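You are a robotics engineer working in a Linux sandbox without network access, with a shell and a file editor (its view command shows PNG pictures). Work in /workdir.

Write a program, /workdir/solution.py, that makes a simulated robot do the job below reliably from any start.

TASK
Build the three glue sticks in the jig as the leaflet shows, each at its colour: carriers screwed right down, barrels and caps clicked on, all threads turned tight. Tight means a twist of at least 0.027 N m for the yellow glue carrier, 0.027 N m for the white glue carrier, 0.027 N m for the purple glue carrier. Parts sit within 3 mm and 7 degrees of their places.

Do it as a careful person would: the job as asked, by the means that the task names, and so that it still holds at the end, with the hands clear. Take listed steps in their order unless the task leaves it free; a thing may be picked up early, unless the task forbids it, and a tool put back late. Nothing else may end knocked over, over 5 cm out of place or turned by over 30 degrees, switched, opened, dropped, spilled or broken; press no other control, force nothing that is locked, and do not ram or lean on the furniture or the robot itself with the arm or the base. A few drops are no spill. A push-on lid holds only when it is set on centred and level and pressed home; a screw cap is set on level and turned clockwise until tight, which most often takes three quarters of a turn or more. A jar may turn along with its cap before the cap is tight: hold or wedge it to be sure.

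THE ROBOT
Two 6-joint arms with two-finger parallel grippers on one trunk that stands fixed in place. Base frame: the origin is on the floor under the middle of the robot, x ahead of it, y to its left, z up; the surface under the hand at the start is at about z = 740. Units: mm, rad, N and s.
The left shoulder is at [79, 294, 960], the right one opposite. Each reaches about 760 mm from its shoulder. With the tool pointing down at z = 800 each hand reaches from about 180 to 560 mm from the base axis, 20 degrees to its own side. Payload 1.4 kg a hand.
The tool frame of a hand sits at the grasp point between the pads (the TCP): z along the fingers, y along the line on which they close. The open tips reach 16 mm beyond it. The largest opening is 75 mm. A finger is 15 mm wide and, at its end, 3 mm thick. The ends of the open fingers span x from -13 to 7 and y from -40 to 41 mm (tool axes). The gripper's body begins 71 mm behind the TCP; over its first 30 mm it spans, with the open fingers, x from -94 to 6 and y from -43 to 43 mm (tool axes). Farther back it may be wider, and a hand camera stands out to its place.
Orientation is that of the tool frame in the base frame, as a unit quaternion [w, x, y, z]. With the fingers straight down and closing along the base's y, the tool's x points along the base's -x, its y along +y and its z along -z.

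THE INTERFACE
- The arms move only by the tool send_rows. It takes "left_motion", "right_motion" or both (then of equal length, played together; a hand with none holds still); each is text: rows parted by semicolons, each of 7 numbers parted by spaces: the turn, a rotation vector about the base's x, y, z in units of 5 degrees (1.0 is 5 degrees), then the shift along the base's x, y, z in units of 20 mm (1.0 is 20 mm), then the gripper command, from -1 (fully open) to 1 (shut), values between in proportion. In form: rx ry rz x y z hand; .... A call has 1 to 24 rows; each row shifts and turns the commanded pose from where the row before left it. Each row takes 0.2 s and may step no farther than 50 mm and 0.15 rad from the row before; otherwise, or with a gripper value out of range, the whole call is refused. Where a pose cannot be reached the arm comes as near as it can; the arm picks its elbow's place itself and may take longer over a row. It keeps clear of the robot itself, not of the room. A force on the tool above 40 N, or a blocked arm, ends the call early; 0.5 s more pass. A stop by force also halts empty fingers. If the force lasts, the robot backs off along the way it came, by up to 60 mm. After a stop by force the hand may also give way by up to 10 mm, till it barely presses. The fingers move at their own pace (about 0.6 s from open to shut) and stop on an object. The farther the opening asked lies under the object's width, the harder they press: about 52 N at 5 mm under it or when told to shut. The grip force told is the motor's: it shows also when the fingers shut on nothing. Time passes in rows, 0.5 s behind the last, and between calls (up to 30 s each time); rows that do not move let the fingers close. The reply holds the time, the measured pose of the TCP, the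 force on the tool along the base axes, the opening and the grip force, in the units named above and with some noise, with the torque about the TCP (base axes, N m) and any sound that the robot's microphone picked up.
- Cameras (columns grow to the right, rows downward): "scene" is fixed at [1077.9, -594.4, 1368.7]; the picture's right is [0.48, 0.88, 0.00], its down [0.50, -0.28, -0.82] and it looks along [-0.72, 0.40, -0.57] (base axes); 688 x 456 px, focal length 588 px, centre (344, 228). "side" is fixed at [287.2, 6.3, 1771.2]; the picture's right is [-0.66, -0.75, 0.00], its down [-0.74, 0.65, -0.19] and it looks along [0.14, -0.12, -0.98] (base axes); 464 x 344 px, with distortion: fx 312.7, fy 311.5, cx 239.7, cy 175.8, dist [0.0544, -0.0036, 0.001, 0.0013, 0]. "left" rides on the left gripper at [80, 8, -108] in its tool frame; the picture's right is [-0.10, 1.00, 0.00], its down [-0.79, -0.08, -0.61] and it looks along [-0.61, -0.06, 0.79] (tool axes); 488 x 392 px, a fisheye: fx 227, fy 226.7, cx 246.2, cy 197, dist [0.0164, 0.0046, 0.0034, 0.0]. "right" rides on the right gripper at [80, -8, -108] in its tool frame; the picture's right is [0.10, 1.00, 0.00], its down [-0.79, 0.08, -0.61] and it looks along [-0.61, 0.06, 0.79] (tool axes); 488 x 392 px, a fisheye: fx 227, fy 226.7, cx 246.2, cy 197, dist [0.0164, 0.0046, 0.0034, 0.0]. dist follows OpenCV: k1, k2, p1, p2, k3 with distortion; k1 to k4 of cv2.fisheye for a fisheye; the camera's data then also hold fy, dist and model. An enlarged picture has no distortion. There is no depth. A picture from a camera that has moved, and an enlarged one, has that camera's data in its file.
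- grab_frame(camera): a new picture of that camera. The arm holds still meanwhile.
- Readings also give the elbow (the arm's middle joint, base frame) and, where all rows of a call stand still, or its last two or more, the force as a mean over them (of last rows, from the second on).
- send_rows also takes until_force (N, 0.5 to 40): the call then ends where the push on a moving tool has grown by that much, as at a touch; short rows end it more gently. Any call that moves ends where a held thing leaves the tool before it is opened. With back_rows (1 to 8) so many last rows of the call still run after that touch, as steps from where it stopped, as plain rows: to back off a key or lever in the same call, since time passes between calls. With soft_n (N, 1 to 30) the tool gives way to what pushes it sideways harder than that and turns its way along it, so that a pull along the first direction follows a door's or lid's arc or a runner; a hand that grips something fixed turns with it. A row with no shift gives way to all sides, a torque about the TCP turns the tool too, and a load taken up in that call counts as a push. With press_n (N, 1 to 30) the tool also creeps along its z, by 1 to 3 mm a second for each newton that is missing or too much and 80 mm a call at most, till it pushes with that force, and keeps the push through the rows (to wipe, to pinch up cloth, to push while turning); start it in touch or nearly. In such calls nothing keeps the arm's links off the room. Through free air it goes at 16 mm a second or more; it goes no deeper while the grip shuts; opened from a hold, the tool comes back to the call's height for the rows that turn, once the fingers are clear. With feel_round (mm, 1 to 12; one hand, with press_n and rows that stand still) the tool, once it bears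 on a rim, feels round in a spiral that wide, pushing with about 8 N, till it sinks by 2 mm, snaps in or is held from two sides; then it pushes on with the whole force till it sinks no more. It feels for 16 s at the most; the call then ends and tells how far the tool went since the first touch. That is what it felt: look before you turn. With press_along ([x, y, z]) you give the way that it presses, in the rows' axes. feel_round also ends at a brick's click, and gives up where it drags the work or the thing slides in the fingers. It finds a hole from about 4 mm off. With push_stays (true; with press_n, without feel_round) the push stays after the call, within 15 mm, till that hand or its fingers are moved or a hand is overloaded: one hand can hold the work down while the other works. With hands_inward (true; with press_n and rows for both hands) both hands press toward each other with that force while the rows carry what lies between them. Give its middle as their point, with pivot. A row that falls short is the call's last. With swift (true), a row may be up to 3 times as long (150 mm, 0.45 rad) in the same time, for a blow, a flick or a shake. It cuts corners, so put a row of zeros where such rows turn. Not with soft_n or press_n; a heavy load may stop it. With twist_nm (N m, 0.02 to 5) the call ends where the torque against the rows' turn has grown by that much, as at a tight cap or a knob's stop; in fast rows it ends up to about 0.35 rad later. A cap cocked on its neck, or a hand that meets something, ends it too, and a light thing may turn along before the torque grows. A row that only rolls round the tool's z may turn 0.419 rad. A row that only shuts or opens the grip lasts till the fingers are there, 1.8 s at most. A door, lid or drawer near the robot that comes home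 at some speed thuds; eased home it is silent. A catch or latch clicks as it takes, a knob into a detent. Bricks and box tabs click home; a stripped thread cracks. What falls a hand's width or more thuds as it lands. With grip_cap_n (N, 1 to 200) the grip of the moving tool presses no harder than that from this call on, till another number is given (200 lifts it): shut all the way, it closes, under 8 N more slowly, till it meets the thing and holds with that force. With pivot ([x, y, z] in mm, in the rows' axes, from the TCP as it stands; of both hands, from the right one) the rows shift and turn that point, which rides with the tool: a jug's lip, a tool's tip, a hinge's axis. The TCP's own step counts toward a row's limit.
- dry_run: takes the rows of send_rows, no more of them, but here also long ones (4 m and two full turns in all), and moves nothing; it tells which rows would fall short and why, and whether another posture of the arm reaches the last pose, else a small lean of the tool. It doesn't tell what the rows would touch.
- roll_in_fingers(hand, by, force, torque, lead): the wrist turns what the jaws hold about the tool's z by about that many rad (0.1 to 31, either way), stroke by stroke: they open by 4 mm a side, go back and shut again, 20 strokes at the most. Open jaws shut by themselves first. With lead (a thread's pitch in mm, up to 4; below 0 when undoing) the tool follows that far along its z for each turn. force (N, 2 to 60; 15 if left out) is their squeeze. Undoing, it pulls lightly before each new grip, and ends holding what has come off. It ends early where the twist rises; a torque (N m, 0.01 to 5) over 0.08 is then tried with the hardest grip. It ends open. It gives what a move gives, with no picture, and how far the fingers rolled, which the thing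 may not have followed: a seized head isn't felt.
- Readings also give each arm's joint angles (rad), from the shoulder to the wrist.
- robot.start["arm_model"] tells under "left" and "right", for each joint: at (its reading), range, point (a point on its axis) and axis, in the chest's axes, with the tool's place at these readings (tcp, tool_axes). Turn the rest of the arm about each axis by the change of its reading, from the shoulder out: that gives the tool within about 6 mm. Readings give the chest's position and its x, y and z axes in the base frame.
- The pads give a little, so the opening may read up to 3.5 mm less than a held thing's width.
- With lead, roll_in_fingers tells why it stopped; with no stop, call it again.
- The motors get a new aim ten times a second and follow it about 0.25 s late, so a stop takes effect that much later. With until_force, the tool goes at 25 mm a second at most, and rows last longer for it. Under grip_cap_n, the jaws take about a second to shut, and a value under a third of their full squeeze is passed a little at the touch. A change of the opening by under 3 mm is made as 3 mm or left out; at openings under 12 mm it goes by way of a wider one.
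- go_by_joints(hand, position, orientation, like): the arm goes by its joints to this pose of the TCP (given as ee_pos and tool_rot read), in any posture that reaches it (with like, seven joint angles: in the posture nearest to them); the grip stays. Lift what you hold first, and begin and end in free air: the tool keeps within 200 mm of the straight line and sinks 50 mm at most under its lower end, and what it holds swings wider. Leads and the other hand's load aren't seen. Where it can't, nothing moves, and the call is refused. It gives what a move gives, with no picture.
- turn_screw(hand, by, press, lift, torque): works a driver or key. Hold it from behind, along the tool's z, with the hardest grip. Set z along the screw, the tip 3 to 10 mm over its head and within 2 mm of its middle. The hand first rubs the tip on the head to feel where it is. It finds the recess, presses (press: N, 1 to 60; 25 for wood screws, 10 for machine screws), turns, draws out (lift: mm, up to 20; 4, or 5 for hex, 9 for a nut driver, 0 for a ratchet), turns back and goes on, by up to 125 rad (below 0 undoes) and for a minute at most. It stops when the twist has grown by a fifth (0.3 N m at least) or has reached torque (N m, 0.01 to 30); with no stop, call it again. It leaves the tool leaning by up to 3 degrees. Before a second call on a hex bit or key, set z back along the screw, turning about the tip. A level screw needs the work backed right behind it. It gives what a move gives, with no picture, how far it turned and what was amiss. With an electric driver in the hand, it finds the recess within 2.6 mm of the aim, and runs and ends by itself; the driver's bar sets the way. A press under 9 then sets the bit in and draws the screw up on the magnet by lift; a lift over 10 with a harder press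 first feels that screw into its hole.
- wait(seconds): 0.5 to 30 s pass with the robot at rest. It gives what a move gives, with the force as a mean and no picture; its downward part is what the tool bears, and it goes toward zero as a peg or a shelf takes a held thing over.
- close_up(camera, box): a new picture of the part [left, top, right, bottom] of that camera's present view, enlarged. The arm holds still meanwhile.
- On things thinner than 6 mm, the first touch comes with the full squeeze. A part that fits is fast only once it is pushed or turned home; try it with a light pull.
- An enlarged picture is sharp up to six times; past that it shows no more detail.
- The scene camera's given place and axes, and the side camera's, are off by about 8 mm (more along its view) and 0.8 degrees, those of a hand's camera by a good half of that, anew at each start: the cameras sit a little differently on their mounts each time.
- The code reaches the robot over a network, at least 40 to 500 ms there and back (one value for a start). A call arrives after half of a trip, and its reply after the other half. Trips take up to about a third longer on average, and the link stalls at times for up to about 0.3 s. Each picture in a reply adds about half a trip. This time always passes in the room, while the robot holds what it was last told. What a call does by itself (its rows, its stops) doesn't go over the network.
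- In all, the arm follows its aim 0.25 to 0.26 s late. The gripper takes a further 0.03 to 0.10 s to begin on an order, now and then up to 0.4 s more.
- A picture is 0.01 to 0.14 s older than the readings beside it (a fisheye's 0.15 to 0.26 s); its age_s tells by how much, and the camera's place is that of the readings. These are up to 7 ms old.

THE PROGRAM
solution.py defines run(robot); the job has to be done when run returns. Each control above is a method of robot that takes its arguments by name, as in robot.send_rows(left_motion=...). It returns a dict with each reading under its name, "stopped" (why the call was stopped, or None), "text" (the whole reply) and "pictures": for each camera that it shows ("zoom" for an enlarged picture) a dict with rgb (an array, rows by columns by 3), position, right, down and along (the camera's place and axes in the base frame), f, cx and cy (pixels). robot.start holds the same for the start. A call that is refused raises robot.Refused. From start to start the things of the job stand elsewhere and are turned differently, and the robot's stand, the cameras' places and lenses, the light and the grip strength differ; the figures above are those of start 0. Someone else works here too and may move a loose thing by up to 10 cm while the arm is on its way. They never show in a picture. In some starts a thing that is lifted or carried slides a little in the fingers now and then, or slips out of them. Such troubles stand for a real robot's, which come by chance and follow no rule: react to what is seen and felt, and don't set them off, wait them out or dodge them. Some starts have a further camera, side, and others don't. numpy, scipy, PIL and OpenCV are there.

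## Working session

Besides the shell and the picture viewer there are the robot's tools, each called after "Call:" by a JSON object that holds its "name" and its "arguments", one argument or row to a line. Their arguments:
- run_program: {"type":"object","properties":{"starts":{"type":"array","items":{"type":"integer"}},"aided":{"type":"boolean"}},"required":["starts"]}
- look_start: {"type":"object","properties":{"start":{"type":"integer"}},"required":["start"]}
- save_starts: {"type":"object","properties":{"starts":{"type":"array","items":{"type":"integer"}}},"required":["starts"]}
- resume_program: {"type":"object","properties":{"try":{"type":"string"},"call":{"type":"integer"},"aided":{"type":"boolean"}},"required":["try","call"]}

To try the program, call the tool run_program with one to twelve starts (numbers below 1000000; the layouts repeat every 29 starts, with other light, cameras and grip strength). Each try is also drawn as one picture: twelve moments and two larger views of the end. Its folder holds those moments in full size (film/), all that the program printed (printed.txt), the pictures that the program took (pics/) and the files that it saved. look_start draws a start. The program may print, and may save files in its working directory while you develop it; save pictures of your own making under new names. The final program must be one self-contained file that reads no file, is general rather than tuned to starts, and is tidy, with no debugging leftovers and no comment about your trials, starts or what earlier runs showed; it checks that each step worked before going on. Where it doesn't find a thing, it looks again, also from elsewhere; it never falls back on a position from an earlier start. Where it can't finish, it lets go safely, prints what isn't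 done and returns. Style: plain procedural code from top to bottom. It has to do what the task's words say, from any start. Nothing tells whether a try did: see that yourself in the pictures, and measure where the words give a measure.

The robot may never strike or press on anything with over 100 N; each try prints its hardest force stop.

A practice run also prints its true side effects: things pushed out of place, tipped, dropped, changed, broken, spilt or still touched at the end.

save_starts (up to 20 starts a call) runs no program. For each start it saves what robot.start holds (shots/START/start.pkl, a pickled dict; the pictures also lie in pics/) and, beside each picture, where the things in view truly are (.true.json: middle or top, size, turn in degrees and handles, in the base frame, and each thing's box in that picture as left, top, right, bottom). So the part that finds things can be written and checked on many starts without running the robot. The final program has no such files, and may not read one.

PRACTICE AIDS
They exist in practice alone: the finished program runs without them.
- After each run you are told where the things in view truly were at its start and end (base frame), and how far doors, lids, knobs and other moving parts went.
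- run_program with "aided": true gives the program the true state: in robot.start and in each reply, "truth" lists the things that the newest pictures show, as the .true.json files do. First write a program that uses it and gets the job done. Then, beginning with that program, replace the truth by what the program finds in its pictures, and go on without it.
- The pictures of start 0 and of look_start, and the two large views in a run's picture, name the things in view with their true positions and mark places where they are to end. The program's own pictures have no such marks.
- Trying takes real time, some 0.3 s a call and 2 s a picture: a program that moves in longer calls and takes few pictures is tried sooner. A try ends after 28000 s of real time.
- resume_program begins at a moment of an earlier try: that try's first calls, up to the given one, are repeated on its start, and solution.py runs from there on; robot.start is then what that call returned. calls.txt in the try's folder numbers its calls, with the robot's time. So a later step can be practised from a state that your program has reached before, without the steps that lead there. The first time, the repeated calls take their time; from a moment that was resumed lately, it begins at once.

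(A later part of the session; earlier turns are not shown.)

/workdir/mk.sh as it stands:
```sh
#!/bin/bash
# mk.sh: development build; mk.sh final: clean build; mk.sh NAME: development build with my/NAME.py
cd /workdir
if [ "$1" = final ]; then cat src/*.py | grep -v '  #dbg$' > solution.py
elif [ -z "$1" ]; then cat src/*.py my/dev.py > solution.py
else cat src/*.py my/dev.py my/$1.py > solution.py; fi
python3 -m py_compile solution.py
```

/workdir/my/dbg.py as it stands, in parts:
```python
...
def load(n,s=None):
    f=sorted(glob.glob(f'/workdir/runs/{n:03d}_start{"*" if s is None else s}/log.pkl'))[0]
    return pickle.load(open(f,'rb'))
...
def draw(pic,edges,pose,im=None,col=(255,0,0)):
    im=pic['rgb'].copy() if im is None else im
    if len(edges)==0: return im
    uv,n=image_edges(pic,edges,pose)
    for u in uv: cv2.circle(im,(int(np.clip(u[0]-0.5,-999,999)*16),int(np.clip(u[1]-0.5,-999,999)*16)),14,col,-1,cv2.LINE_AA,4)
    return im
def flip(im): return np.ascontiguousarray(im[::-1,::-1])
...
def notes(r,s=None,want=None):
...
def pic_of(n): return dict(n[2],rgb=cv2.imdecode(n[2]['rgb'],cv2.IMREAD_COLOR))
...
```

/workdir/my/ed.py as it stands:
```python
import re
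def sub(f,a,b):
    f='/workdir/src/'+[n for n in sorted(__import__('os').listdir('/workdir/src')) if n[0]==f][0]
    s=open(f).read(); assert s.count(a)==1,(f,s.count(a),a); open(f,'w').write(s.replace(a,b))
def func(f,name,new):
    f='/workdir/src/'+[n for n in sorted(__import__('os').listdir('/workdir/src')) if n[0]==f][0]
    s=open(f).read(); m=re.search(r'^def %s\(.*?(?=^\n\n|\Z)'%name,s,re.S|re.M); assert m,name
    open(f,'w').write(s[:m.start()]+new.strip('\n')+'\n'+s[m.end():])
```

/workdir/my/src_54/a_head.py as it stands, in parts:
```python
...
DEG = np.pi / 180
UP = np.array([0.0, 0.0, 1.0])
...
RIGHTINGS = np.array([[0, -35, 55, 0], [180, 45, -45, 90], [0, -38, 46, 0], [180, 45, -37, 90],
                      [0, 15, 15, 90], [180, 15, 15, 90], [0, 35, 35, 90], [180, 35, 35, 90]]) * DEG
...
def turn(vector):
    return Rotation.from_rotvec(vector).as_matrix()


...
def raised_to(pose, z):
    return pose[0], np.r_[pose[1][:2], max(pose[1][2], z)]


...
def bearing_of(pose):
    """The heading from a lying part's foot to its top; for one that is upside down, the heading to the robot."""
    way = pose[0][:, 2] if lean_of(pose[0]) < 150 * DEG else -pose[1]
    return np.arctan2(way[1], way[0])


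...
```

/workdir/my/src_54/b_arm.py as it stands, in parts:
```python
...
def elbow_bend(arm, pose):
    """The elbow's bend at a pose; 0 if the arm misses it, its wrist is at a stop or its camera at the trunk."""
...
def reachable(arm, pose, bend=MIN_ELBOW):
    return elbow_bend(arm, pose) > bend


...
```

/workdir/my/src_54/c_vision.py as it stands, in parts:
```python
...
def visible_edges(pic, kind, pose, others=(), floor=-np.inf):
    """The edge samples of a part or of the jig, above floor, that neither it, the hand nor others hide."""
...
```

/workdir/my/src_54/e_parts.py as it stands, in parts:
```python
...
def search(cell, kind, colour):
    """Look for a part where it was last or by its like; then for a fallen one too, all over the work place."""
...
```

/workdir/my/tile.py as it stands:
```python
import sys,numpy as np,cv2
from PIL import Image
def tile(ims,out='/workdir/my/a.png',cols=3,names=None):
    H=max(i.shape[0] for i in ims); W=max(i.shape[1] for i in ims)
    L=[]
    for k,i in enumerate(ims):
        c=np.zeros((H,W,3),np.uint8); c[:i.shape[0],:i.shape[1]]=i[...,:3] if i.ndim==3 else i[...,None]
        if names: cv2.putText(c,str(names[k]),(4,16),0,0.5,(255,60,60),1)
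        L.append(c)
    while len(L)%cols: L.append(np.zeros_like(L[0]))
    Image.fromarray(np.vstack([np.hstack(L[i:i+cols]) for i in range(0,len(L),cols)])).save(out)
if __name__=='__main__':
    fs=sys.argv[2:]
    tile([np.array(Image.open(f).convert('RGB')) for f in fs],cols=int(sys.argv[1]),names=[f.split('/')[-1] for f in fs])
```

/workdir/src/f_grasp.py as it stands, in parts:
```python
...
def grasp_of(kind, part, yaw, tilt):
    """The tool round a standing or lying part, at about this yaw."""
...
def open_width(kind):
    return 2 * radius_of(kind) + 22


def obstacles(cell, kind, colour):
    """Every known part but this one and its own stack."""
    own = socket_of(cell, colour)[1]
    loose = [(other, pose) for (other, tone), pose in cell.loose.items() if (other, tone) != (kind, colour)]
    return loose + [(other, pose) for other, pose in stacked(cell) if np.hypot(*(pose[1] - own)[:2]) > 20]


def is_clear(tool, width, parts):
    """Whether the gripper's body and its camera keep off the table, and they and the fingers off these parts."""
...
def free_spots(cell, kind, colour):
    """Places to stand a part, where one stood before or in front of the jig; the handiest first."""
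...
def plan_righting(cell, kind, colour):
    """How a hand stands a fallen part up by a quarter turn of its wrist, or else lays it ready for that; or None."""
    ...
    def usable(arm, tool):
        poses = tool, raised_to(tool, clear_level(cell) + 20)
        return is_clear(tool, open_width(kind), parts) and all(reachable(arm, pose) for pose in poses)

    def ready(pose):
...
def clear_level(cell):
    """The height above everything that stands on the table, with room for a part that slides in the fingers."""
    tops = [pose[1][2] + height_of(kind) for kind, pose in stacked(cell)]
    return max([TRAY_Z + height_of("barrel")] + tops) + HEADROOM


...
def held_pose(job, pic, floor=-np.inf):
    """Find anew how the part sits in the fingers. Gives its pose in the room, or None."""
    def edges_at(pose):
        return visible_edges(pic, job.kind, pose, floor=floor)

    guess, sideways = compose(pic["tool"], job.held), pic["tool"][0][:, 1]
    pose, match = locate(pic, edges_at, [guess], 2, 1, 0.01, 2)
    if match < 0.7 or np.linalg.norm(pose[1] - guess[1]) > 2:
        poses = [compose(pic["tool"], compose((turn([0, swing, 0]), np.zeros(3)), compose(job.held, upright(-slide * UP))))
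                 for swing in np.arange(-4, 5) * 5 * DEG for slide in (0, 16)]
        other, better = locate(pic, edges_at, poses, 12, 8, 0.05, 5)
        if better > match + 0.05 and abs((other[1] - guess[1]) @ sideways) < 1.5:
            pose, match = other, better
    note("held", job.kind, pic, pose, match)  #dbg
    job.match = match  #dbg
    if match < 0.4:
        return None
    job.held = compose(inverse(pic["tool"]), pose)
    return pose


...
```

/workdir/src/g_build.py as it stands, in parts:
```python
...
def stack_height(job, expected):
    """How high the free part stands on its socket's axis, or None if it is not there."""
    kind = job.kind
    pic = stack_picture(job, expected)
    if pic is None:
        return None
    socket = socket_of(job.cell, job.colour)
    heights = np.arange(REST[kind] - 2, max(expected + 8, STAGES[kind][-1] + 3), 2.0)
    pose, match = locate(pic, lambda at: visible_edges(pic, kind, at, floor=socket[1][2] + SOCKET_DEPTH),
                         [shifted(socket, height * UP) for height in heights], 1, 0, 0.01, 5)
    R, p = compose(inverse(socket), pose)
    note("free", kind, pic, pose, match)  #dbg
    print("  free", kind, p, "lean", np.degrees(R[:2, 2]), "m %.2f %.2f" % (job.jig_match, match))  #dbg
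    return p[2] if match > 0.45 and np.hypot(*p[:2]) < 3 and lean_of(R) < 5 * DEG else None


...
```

```bash
cd /workdir && awk '/DROPPED \(.cap/{p=1} p' runs/055_start235/out.txt | cut -c1-200 | head -8; grep -a -B3 -A8 'op 0.0' runs/055_start235/calls_full.txt | tail -22 | cut -c1-170; cat > my/t20.py <<'E'
from dbg import *
ims=[]
def add(r,s,ids):
    N=notes(r,s)
    for i in ids:
        n=N[i]; p=pic_of(n); im=draw(p,visible_edges(p,n[1],n[3]),n[3]) if n[1]!='-' else p['rgb']; ims.append(flip(im))
add(55,231,(438,440,441))
add(55,233,(50,51,52))
add(55,235,(433,436))
add(55,236,(452,))
ims=[cv2.resize(i,(420,420)) for i in ims]
cv2.imwrite('/workdir/my/a.png',np.vstack([np.hstack(ims[i:i+3]) for i in (0,3,6)])[...,::-1])
E
cd my && python3 t20.py
```

```text
!! DROPPED ('cap', 'white') at [ 510.65 -304.11  888.09] extra 0.0
#432 #433   free cap [  0.58  -1.8  104.79] lean [ 0.02 -0.01] m 0.85 0.16
#434 #435   free cap [-0.46  2.06 82.81] lean [-0.01  0.  ] m 0.85 0.11
INSTALLED cap white False None
#436   perched cap [  9.99 -13.38 111.79] ax [27.06 -4.35] yaw -0.3 0.23
!! lost cap white [ 504.49 -305.3   930.34] 47.5
#437 #438 #439 #440 #441 #442 #443 #444 #445 seen right [('cap', 'white', 56, [478.0, -312.0, 762.0, -84])]
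== plan cap white right [ 15.    95.76 -55.69  15.  ] [411.44 -77.92 760.08] t 1443.8
  [763 1367s] send_rows r {} [515.1, -382.1, 903.2] F [0.2, 0.5, -0.7] T [0.0, 0.0, 0.02] op 0.0 9.5  
  [764 1369s] send_rows r {} [515.1, -382.0, 903.2] F [-0.4, -0.5, 0.2] T [0.03, -0.01, 0.0] op 45.6 0.1  
  [765 1370s] send_rows r {} [515.8, -381.1, 912.3] F [0.3, -0.2, -1.4] T [0.0, -0.02, 0.0] op 45.6 0.1  
  [767 1372s] send_rows r {} [503.0, -378.6, 943.2] F [1.2, -0.3, -0.7] T [0.0, -0.04, -0.01] op 45.6 0.0  
  [769 1374s] send_rows r {} [503.3, -378.6, 943.6] F [-0.4, -0.6, -2.3] T [0.0, -0.03, -0.01] op 53.5 0.0  
  [770 1376s] send_rows r {} [517.5, -382.4, 888.2] F [0.5, 0.0, 1.1] T [0.03, 0.03, 0.0] op 53.5 0.0  
  [772 1378s] send_rows r {} [513.4, -382.3, 824.0] F [0.4, 0.0, 1.2] T [0.0, 0.05, 0.0] op 53.5 0.1  
  [774 1381s] send_rows r {} [515.0, -382.4, 814.0] F [-1.5, 0.0, 2.0] T [-0.01, 0.05, -0.05] op 53.5 0.1  
  [775 1382s] send_rows r {'grip_cap_n': 50} [515.4, -382.9, 814.1] F [5.0, -0.5, 0.5] T [0.04, 0.1, -0.03] op 30.0 45.1  
--
  [809 1430s] send_rows r {} [518.9, -303.1, 889.7] F [0.3, -0.1, 0.1] T [0.0, 0.02, 0.0] op 31.9 32.7  
  [810 1431s] send_rows r {} [519.4, -303.6, 889.7] F [-3.5, 1.4, -0.3] T [-0.04, -0.03, -0.01] op 37.0 0.0  
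  [811 1432s] send_rows r {} [519.4, -303.6, 889.7] F [-2.9, 0.2, -0.4] T [-0.03, -0.06, -0.02] op 37.0 0.0  
  [812 1434s] send_rows r {} [519.5, -303.3, 889.2] F [-0.9, -0.3, -0.9] T [0.06, -0.04, -0.02] op 0.0 0.1  heard: thud, thud, thud, thud
  [813 1436s] send_rows r {} [518.5, -303.7, 888.7] F [3.1, 0.0, 0.5] T [-0.01, -0.01, -0.02] op 47.5 0.1  
  [814 1437s] send_rows r {} [519.4, -303.5, 896.9] F [0.5, 0.6, -1.6] T [0.0, -0.05, 0.02] op 47.5 0.0  
  [816 1439s] send_rows r {} [513.3, -304.4, 931.6] F [-0.2, 0.6, -1.7] T [-0.01, -0.01, -0.02] op 47.5 0.1  
  [819 1442s] send_rows r {} [513.6, -304.5, 932.1] F [-1.7, 1.0, -1.0] T [-0.01, 0.0, 0.03] op 55.4 0.0  
  [820 1444s] send_rows r {} [467.2, -303.2, 1021.9] F [2.6, 0.0, -0.1] T [0.01, -0.04, -0.02] op 74.4 0.2  
  [830 1465s] send_rows r {} [493.0, -329.2, 888.2] F [-3.2, 1.1, 0.1] T [-0.04, 0.02, -0.01] op 56.4 0.0  
  [832 1472s] send_rows r {} [464.7, -327.1, 894.4] F [2.0, -0.9, -0.1] T [0.0, 0.03, 0.04] op 56.4 0.1  
  [834 1478s] send_rows r {} [451.9, -316.9, 888.6] F [-2.8, -0.8, -0.1] T [0.03, -0.01, 0.01] op 56.4 0.0  
```

View /workdir/my/a.png

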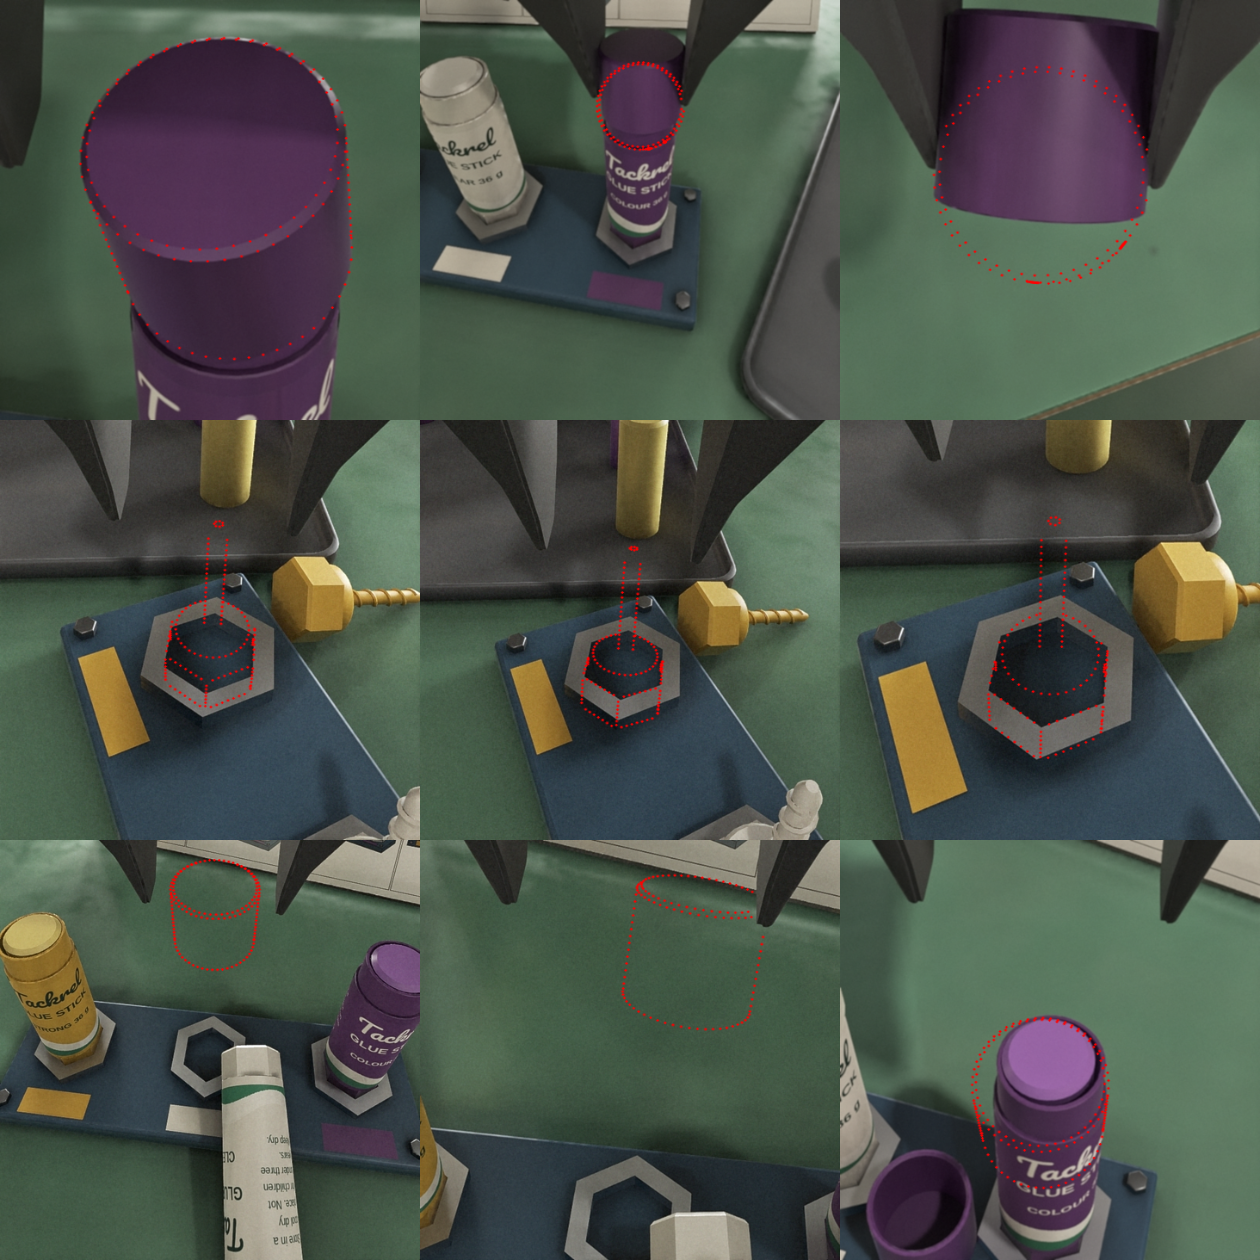

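```bash
cd /workdir && python3 - <<'E'
import re,glob,numpy as np
D={}
for f in glob.glob('runs/04[5]*/out.txt')+glob.glob('runs/05[045]*/out.txt'):
    for l in open(f,errors='ignore'):
        m=re.search(r'free (\w+) \[(.*?)\] lean .* m ([\d.]+) ([\d.]+)',l)
        if m:
            p=np.array(m[2].split(),float); D.setdefault(m[1],[]).append((float(m[4]),p[2],f[5:17]))
REST = dict(knob=0.4, carrier=19.7, core=31.8, barrel=14.0, cap=83.3)
for k,v in D.items():
    e=sorted(x for x in v if abs(x[1]-REST[k])<1.2); o=sorted(x for x in v if abs(x[1]-REST[k])>=1.2)
    print(k,len(e),'at end lowest',[(a,c) for a,b,c in e[:6]]); print('   other',len(o),[(a,b) for a,b,c in o[:22]])
E
grep -a -B3 'no plan' runs/055_start233/out.txt | cut -c1-400
```

```text
knob 98 at end lowest [(0.31, '055_start232'), (0.69, '054_start223'), (0.71, '050_start214'), (0.72, '054_start231'), (0.72, '045_start212'), (0.72, '045_start219')]
   other 9 [(0.25, np.float64(-4.48)), (0.28, np.float64(7.26)), (0.29, np.float64(7.31)), (0.31, np.float64(7.12)), (0.32, np.float64(-5.3)), (0.32, np.float64(-0.93)), (0.38, np.float64(8.05)), (0.43, np.float64(-4.31)), (0.46, np.float64(-2.53))]
carrier 208 at end lowest [(0.25, '045_start214'), (0.64, '050_start224'), (0.64, '045_start219'), (0.65, '050_start227'), (0.66, '045_start219'), (0.67, '050_start216')]
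   other 1305 [(0.16, np.float64(28.29)), (0.31, np.float64(35.93)), (0.68, np.float64(28.13)), (0.69, np.float64(21.12)), (0.69, np.float64(21.13)), (0.69, np.float64(21.7)), (0.7, np.float64(21.03)), (0.7, np.float64(21.16)), (0.7, np.float64(23.21)), (0.7, np.float64(23.29)), (0.7, np.float64(23.77)), (0.71, np.float64(21.04)), (0.71, np.float64(21.33)), (0.71, np.float64(21.66)), (0.71, np.float64(30.43)), (0.71, np.float64(30.59)), (0.72, np.float64(32.81)), (0.73, np.float64(21.11)), (0.73, np.float64(21.52)), (0.73, np.float64(22.24)), (0.73, np.float64(23.64)), (0.73, np.float64(25.68))]
core 96 at end lowest [(0.79, '050_start222'), (0.84, '055_start231'), (0.85, '045_start219'), (0.85, '054_start232'), (0.87, '055_start235'), (0.88, '054_start231')]
   other 0 []
barrel 96 at end lowest [(0.68, '045_start219'), (0.7, '050_start229'), (0.71, '055_start233'), (0.72, '055_start232'), (0.72, '054_start231'), (0.72, '054_start223')]
   other 16 [(0.75, np.float64(19.9)), (0.76, np.float64(18.27)), (0.77, np.float64(21.88)), (0.79, np.float64(22.05)), (0.8, np.float64(19.54)), (0.8, np.float64(20.39)), (0.8, np.float64(22.88)), (0.81, np.float64(21.67)), (0.81, np.float64(22.11)), (0.82, np.float64(22.19)), (0.83, np.float64(21.73)), (0.83, np.float64(21.95)), (0.84, np.float64(22.39)), (0.86, np.float64(19.91)), (0.89, np.float64(19.42)), (0.93, np.float64(18.88))]
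cap 93 at end lowest [(0.11, '055_start235'), (0.79, '055_start236'), (0.79, '055_start231'), (0.8, '045_start219'), (0.8, '045_start219'), (0.8, '045_start212')]
   other 9 [(0.16, np.float64(104.79)), (0.18, np.float64(81.82)), (0.23, np.float64(66.13)), (0.27, np.float64(65.7)), (0.33, np.float64(88.76)), (0.39, np.float64(88.95)), (0.41, np.float64(88.83)), (0.5, np.float64(88.14)), (0.55, np.float64(85.77))]
CHECKPOINT knob_yellow call 858
#423 #424 #425 #426 #427 #428 #429 #430 #431 seen right [('carrier', 'yellow', 49, [414.0, 135.0, 743.0]), ('core', 'yellow', 79, [564.0, 80.0, 743.0])]
#432 #433 #434 #435 #436 #437 #438 #439 #440 seen right [('carrier', 'yellow', 47, [413.0, 135.0, 742.0]), ('core', 'yellow', 81, [564.0, 80.0, 743.0]), ('knob', 'yellow', 51, [550.0, -5.0, 756.0, -7])]
!! no plan
```

```bash
cd /workdir/my && cat > x.py <<'E'
from ed import *
sub('g','return p[2] if match > 0.45 and np.hypot','return p[2] if match > 0.56 and np.hypot')
sub('f','''        if better > match + 0.05 and abs((other[1] - guess[1]) @ sideways) < 1.5:
''','''        likely = abs((other[1] - guess[1]) @ sideways) < 1.5 and other[0][:, 2] @ guess[0][:, 2] > 0.9
        if likely and better > match + 0.05:
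''')
E
python3 x.py; cat > t22.py <<'E'
from dbg import *
from types import SimpleNamespace
_,cell=pickle.load(open('/workdir/runs/055_start233/ck_knob_yellow.pkl','rb'))
kind,colour='knob','yellow'
R=turn(-7*DEG*UP)@turn([0,105*DEG,0])@turn(30*DEG*UP)
part=cell.loose[kind,colour]=(R,np.array([550.,-5,756]))
parts=obstacles(cell,kind,colour)
print([(k,p[1].round()) for k,p in parts]); print(free_spots(cell,kind,colour), clear_level(cell))
for swing,tilt,gt,h in RIGHTINGS:
    tool=grasp_of(kind,part,bearing_of(part)+swing,tilt)
    print(np.degrees([swing,tilt]),is_clear(tool,open_width(kind),parts),[[round(elbow_bend(a,p),2) for p in (tool,raised_to(tool,clear_level(cell)+20))] for a in (cell.right,cell.left)])
E
python3 t22.py
```

```text
[('barrel', array([ 535., -376.,  742.])), ('cap', array([ 413., -440.,  741.])), ('core', array([564.,  81., 742.])), ('carrier', array([411., 135., 742.])), ('knob', array([514., -96., 754.])), ('carrier', array([514., -96., 773.])), ('core', array([514., -96., 785.])), ('barrel', array([514., -96., 767.])), ('cap', array([514., -96., 836.])), ('knob', array([ 515., -176.,  754.])), ('carrier', array([ 515., -176.,  773.])), ('core', array([ 515., -176.,  785.])), ('barrel', array([ 515., -176.,  767.])), ('cap', array([ 515., -176.,  836.]))]
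[array([412.2 , -45.64, 740.88]), array([411.93, -43.  , 740.42]), array([411.73, -41.69, 740.62]), array([414.27, -49.06, 741.37]), array([415.15, -42.17, 741.3 ]), array([412.88, -53.61, 741.6 ]), array([491.61, 107.43, 745.15]), array([437.07, 205.27, 741.68]), array([ 428.9 , -288.9 ,  742.44]), array([512.9 , 178.52, 743.02]), array([ 420.5 , -363.93,  741.83]), array([589.76, 151.75, 742.1 ]), array([461.71, 277.17, 741.55]), array([ 543.42, -300.35,  743.37]), array([538.76, 250.04, 742.27]), array([614.35, 223.31, 742.12]), array([ 527.68, -450.79,  742.61])] 891.371194134002
[  0. -35.] True [[0.0, 0.0], [0.0, 0.0]]
[180.  45.] True [[0.0, 0.0], [0.0, 0.0]]
[  0. -38.] True [[0.0, 0.0], [0.0, 0.0]]
[180.  45.] True [[0.0, 0.0], [0.0, 0.0]]
[ 0. 15.] True [[0.0, 0.0], [0.0, 0.0]]
[180.  15.] True [[0.0, 0.0], [0.0, 0.0]]
[ 0. 35.] True [[np.float64(1.01), np.float64(0.54)], [np.float64(0.74), 0.0]]
[180.  35.] True [[0.0, 0.0], [0.0, 0.0]]
```

```bash
cd /workdir/my && cat > x.py <<'E'
from ed import *
sub('f','''        poses = tool, raised_to(tool, clear_level(cell) + 20)
        return is_clear(tool, open_width(kind), parts) and all(reachable(arm, pose) for pose in poses)
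''','''        raised = raised_to(tool, clear_level(cell) + 20)
        return is_clear(tool, open_width(kind), parts) and reachable(arm, tool) and reachable(arm, raised, 0.4)
''')
E
python3 x.py; cat >> t22.py <<'E'
j=plan_righting(cell,kind,colour); print(j and (j.arm.side,np.degrees([j.tilt,j.yaw,j.goal_yaw,j.goal_tilt]),j.goal[1]))
E
python3 t22.py | tail -1; cd ..; ./mk.sh; rm -rf runs/05[2-4]*/pics runs/05[2-4]*/film
```

```text
('right', array([ 35.  ,  -7.  , -54.17,  35.  ]), array([395.24, -22.15, 758.02]))
```

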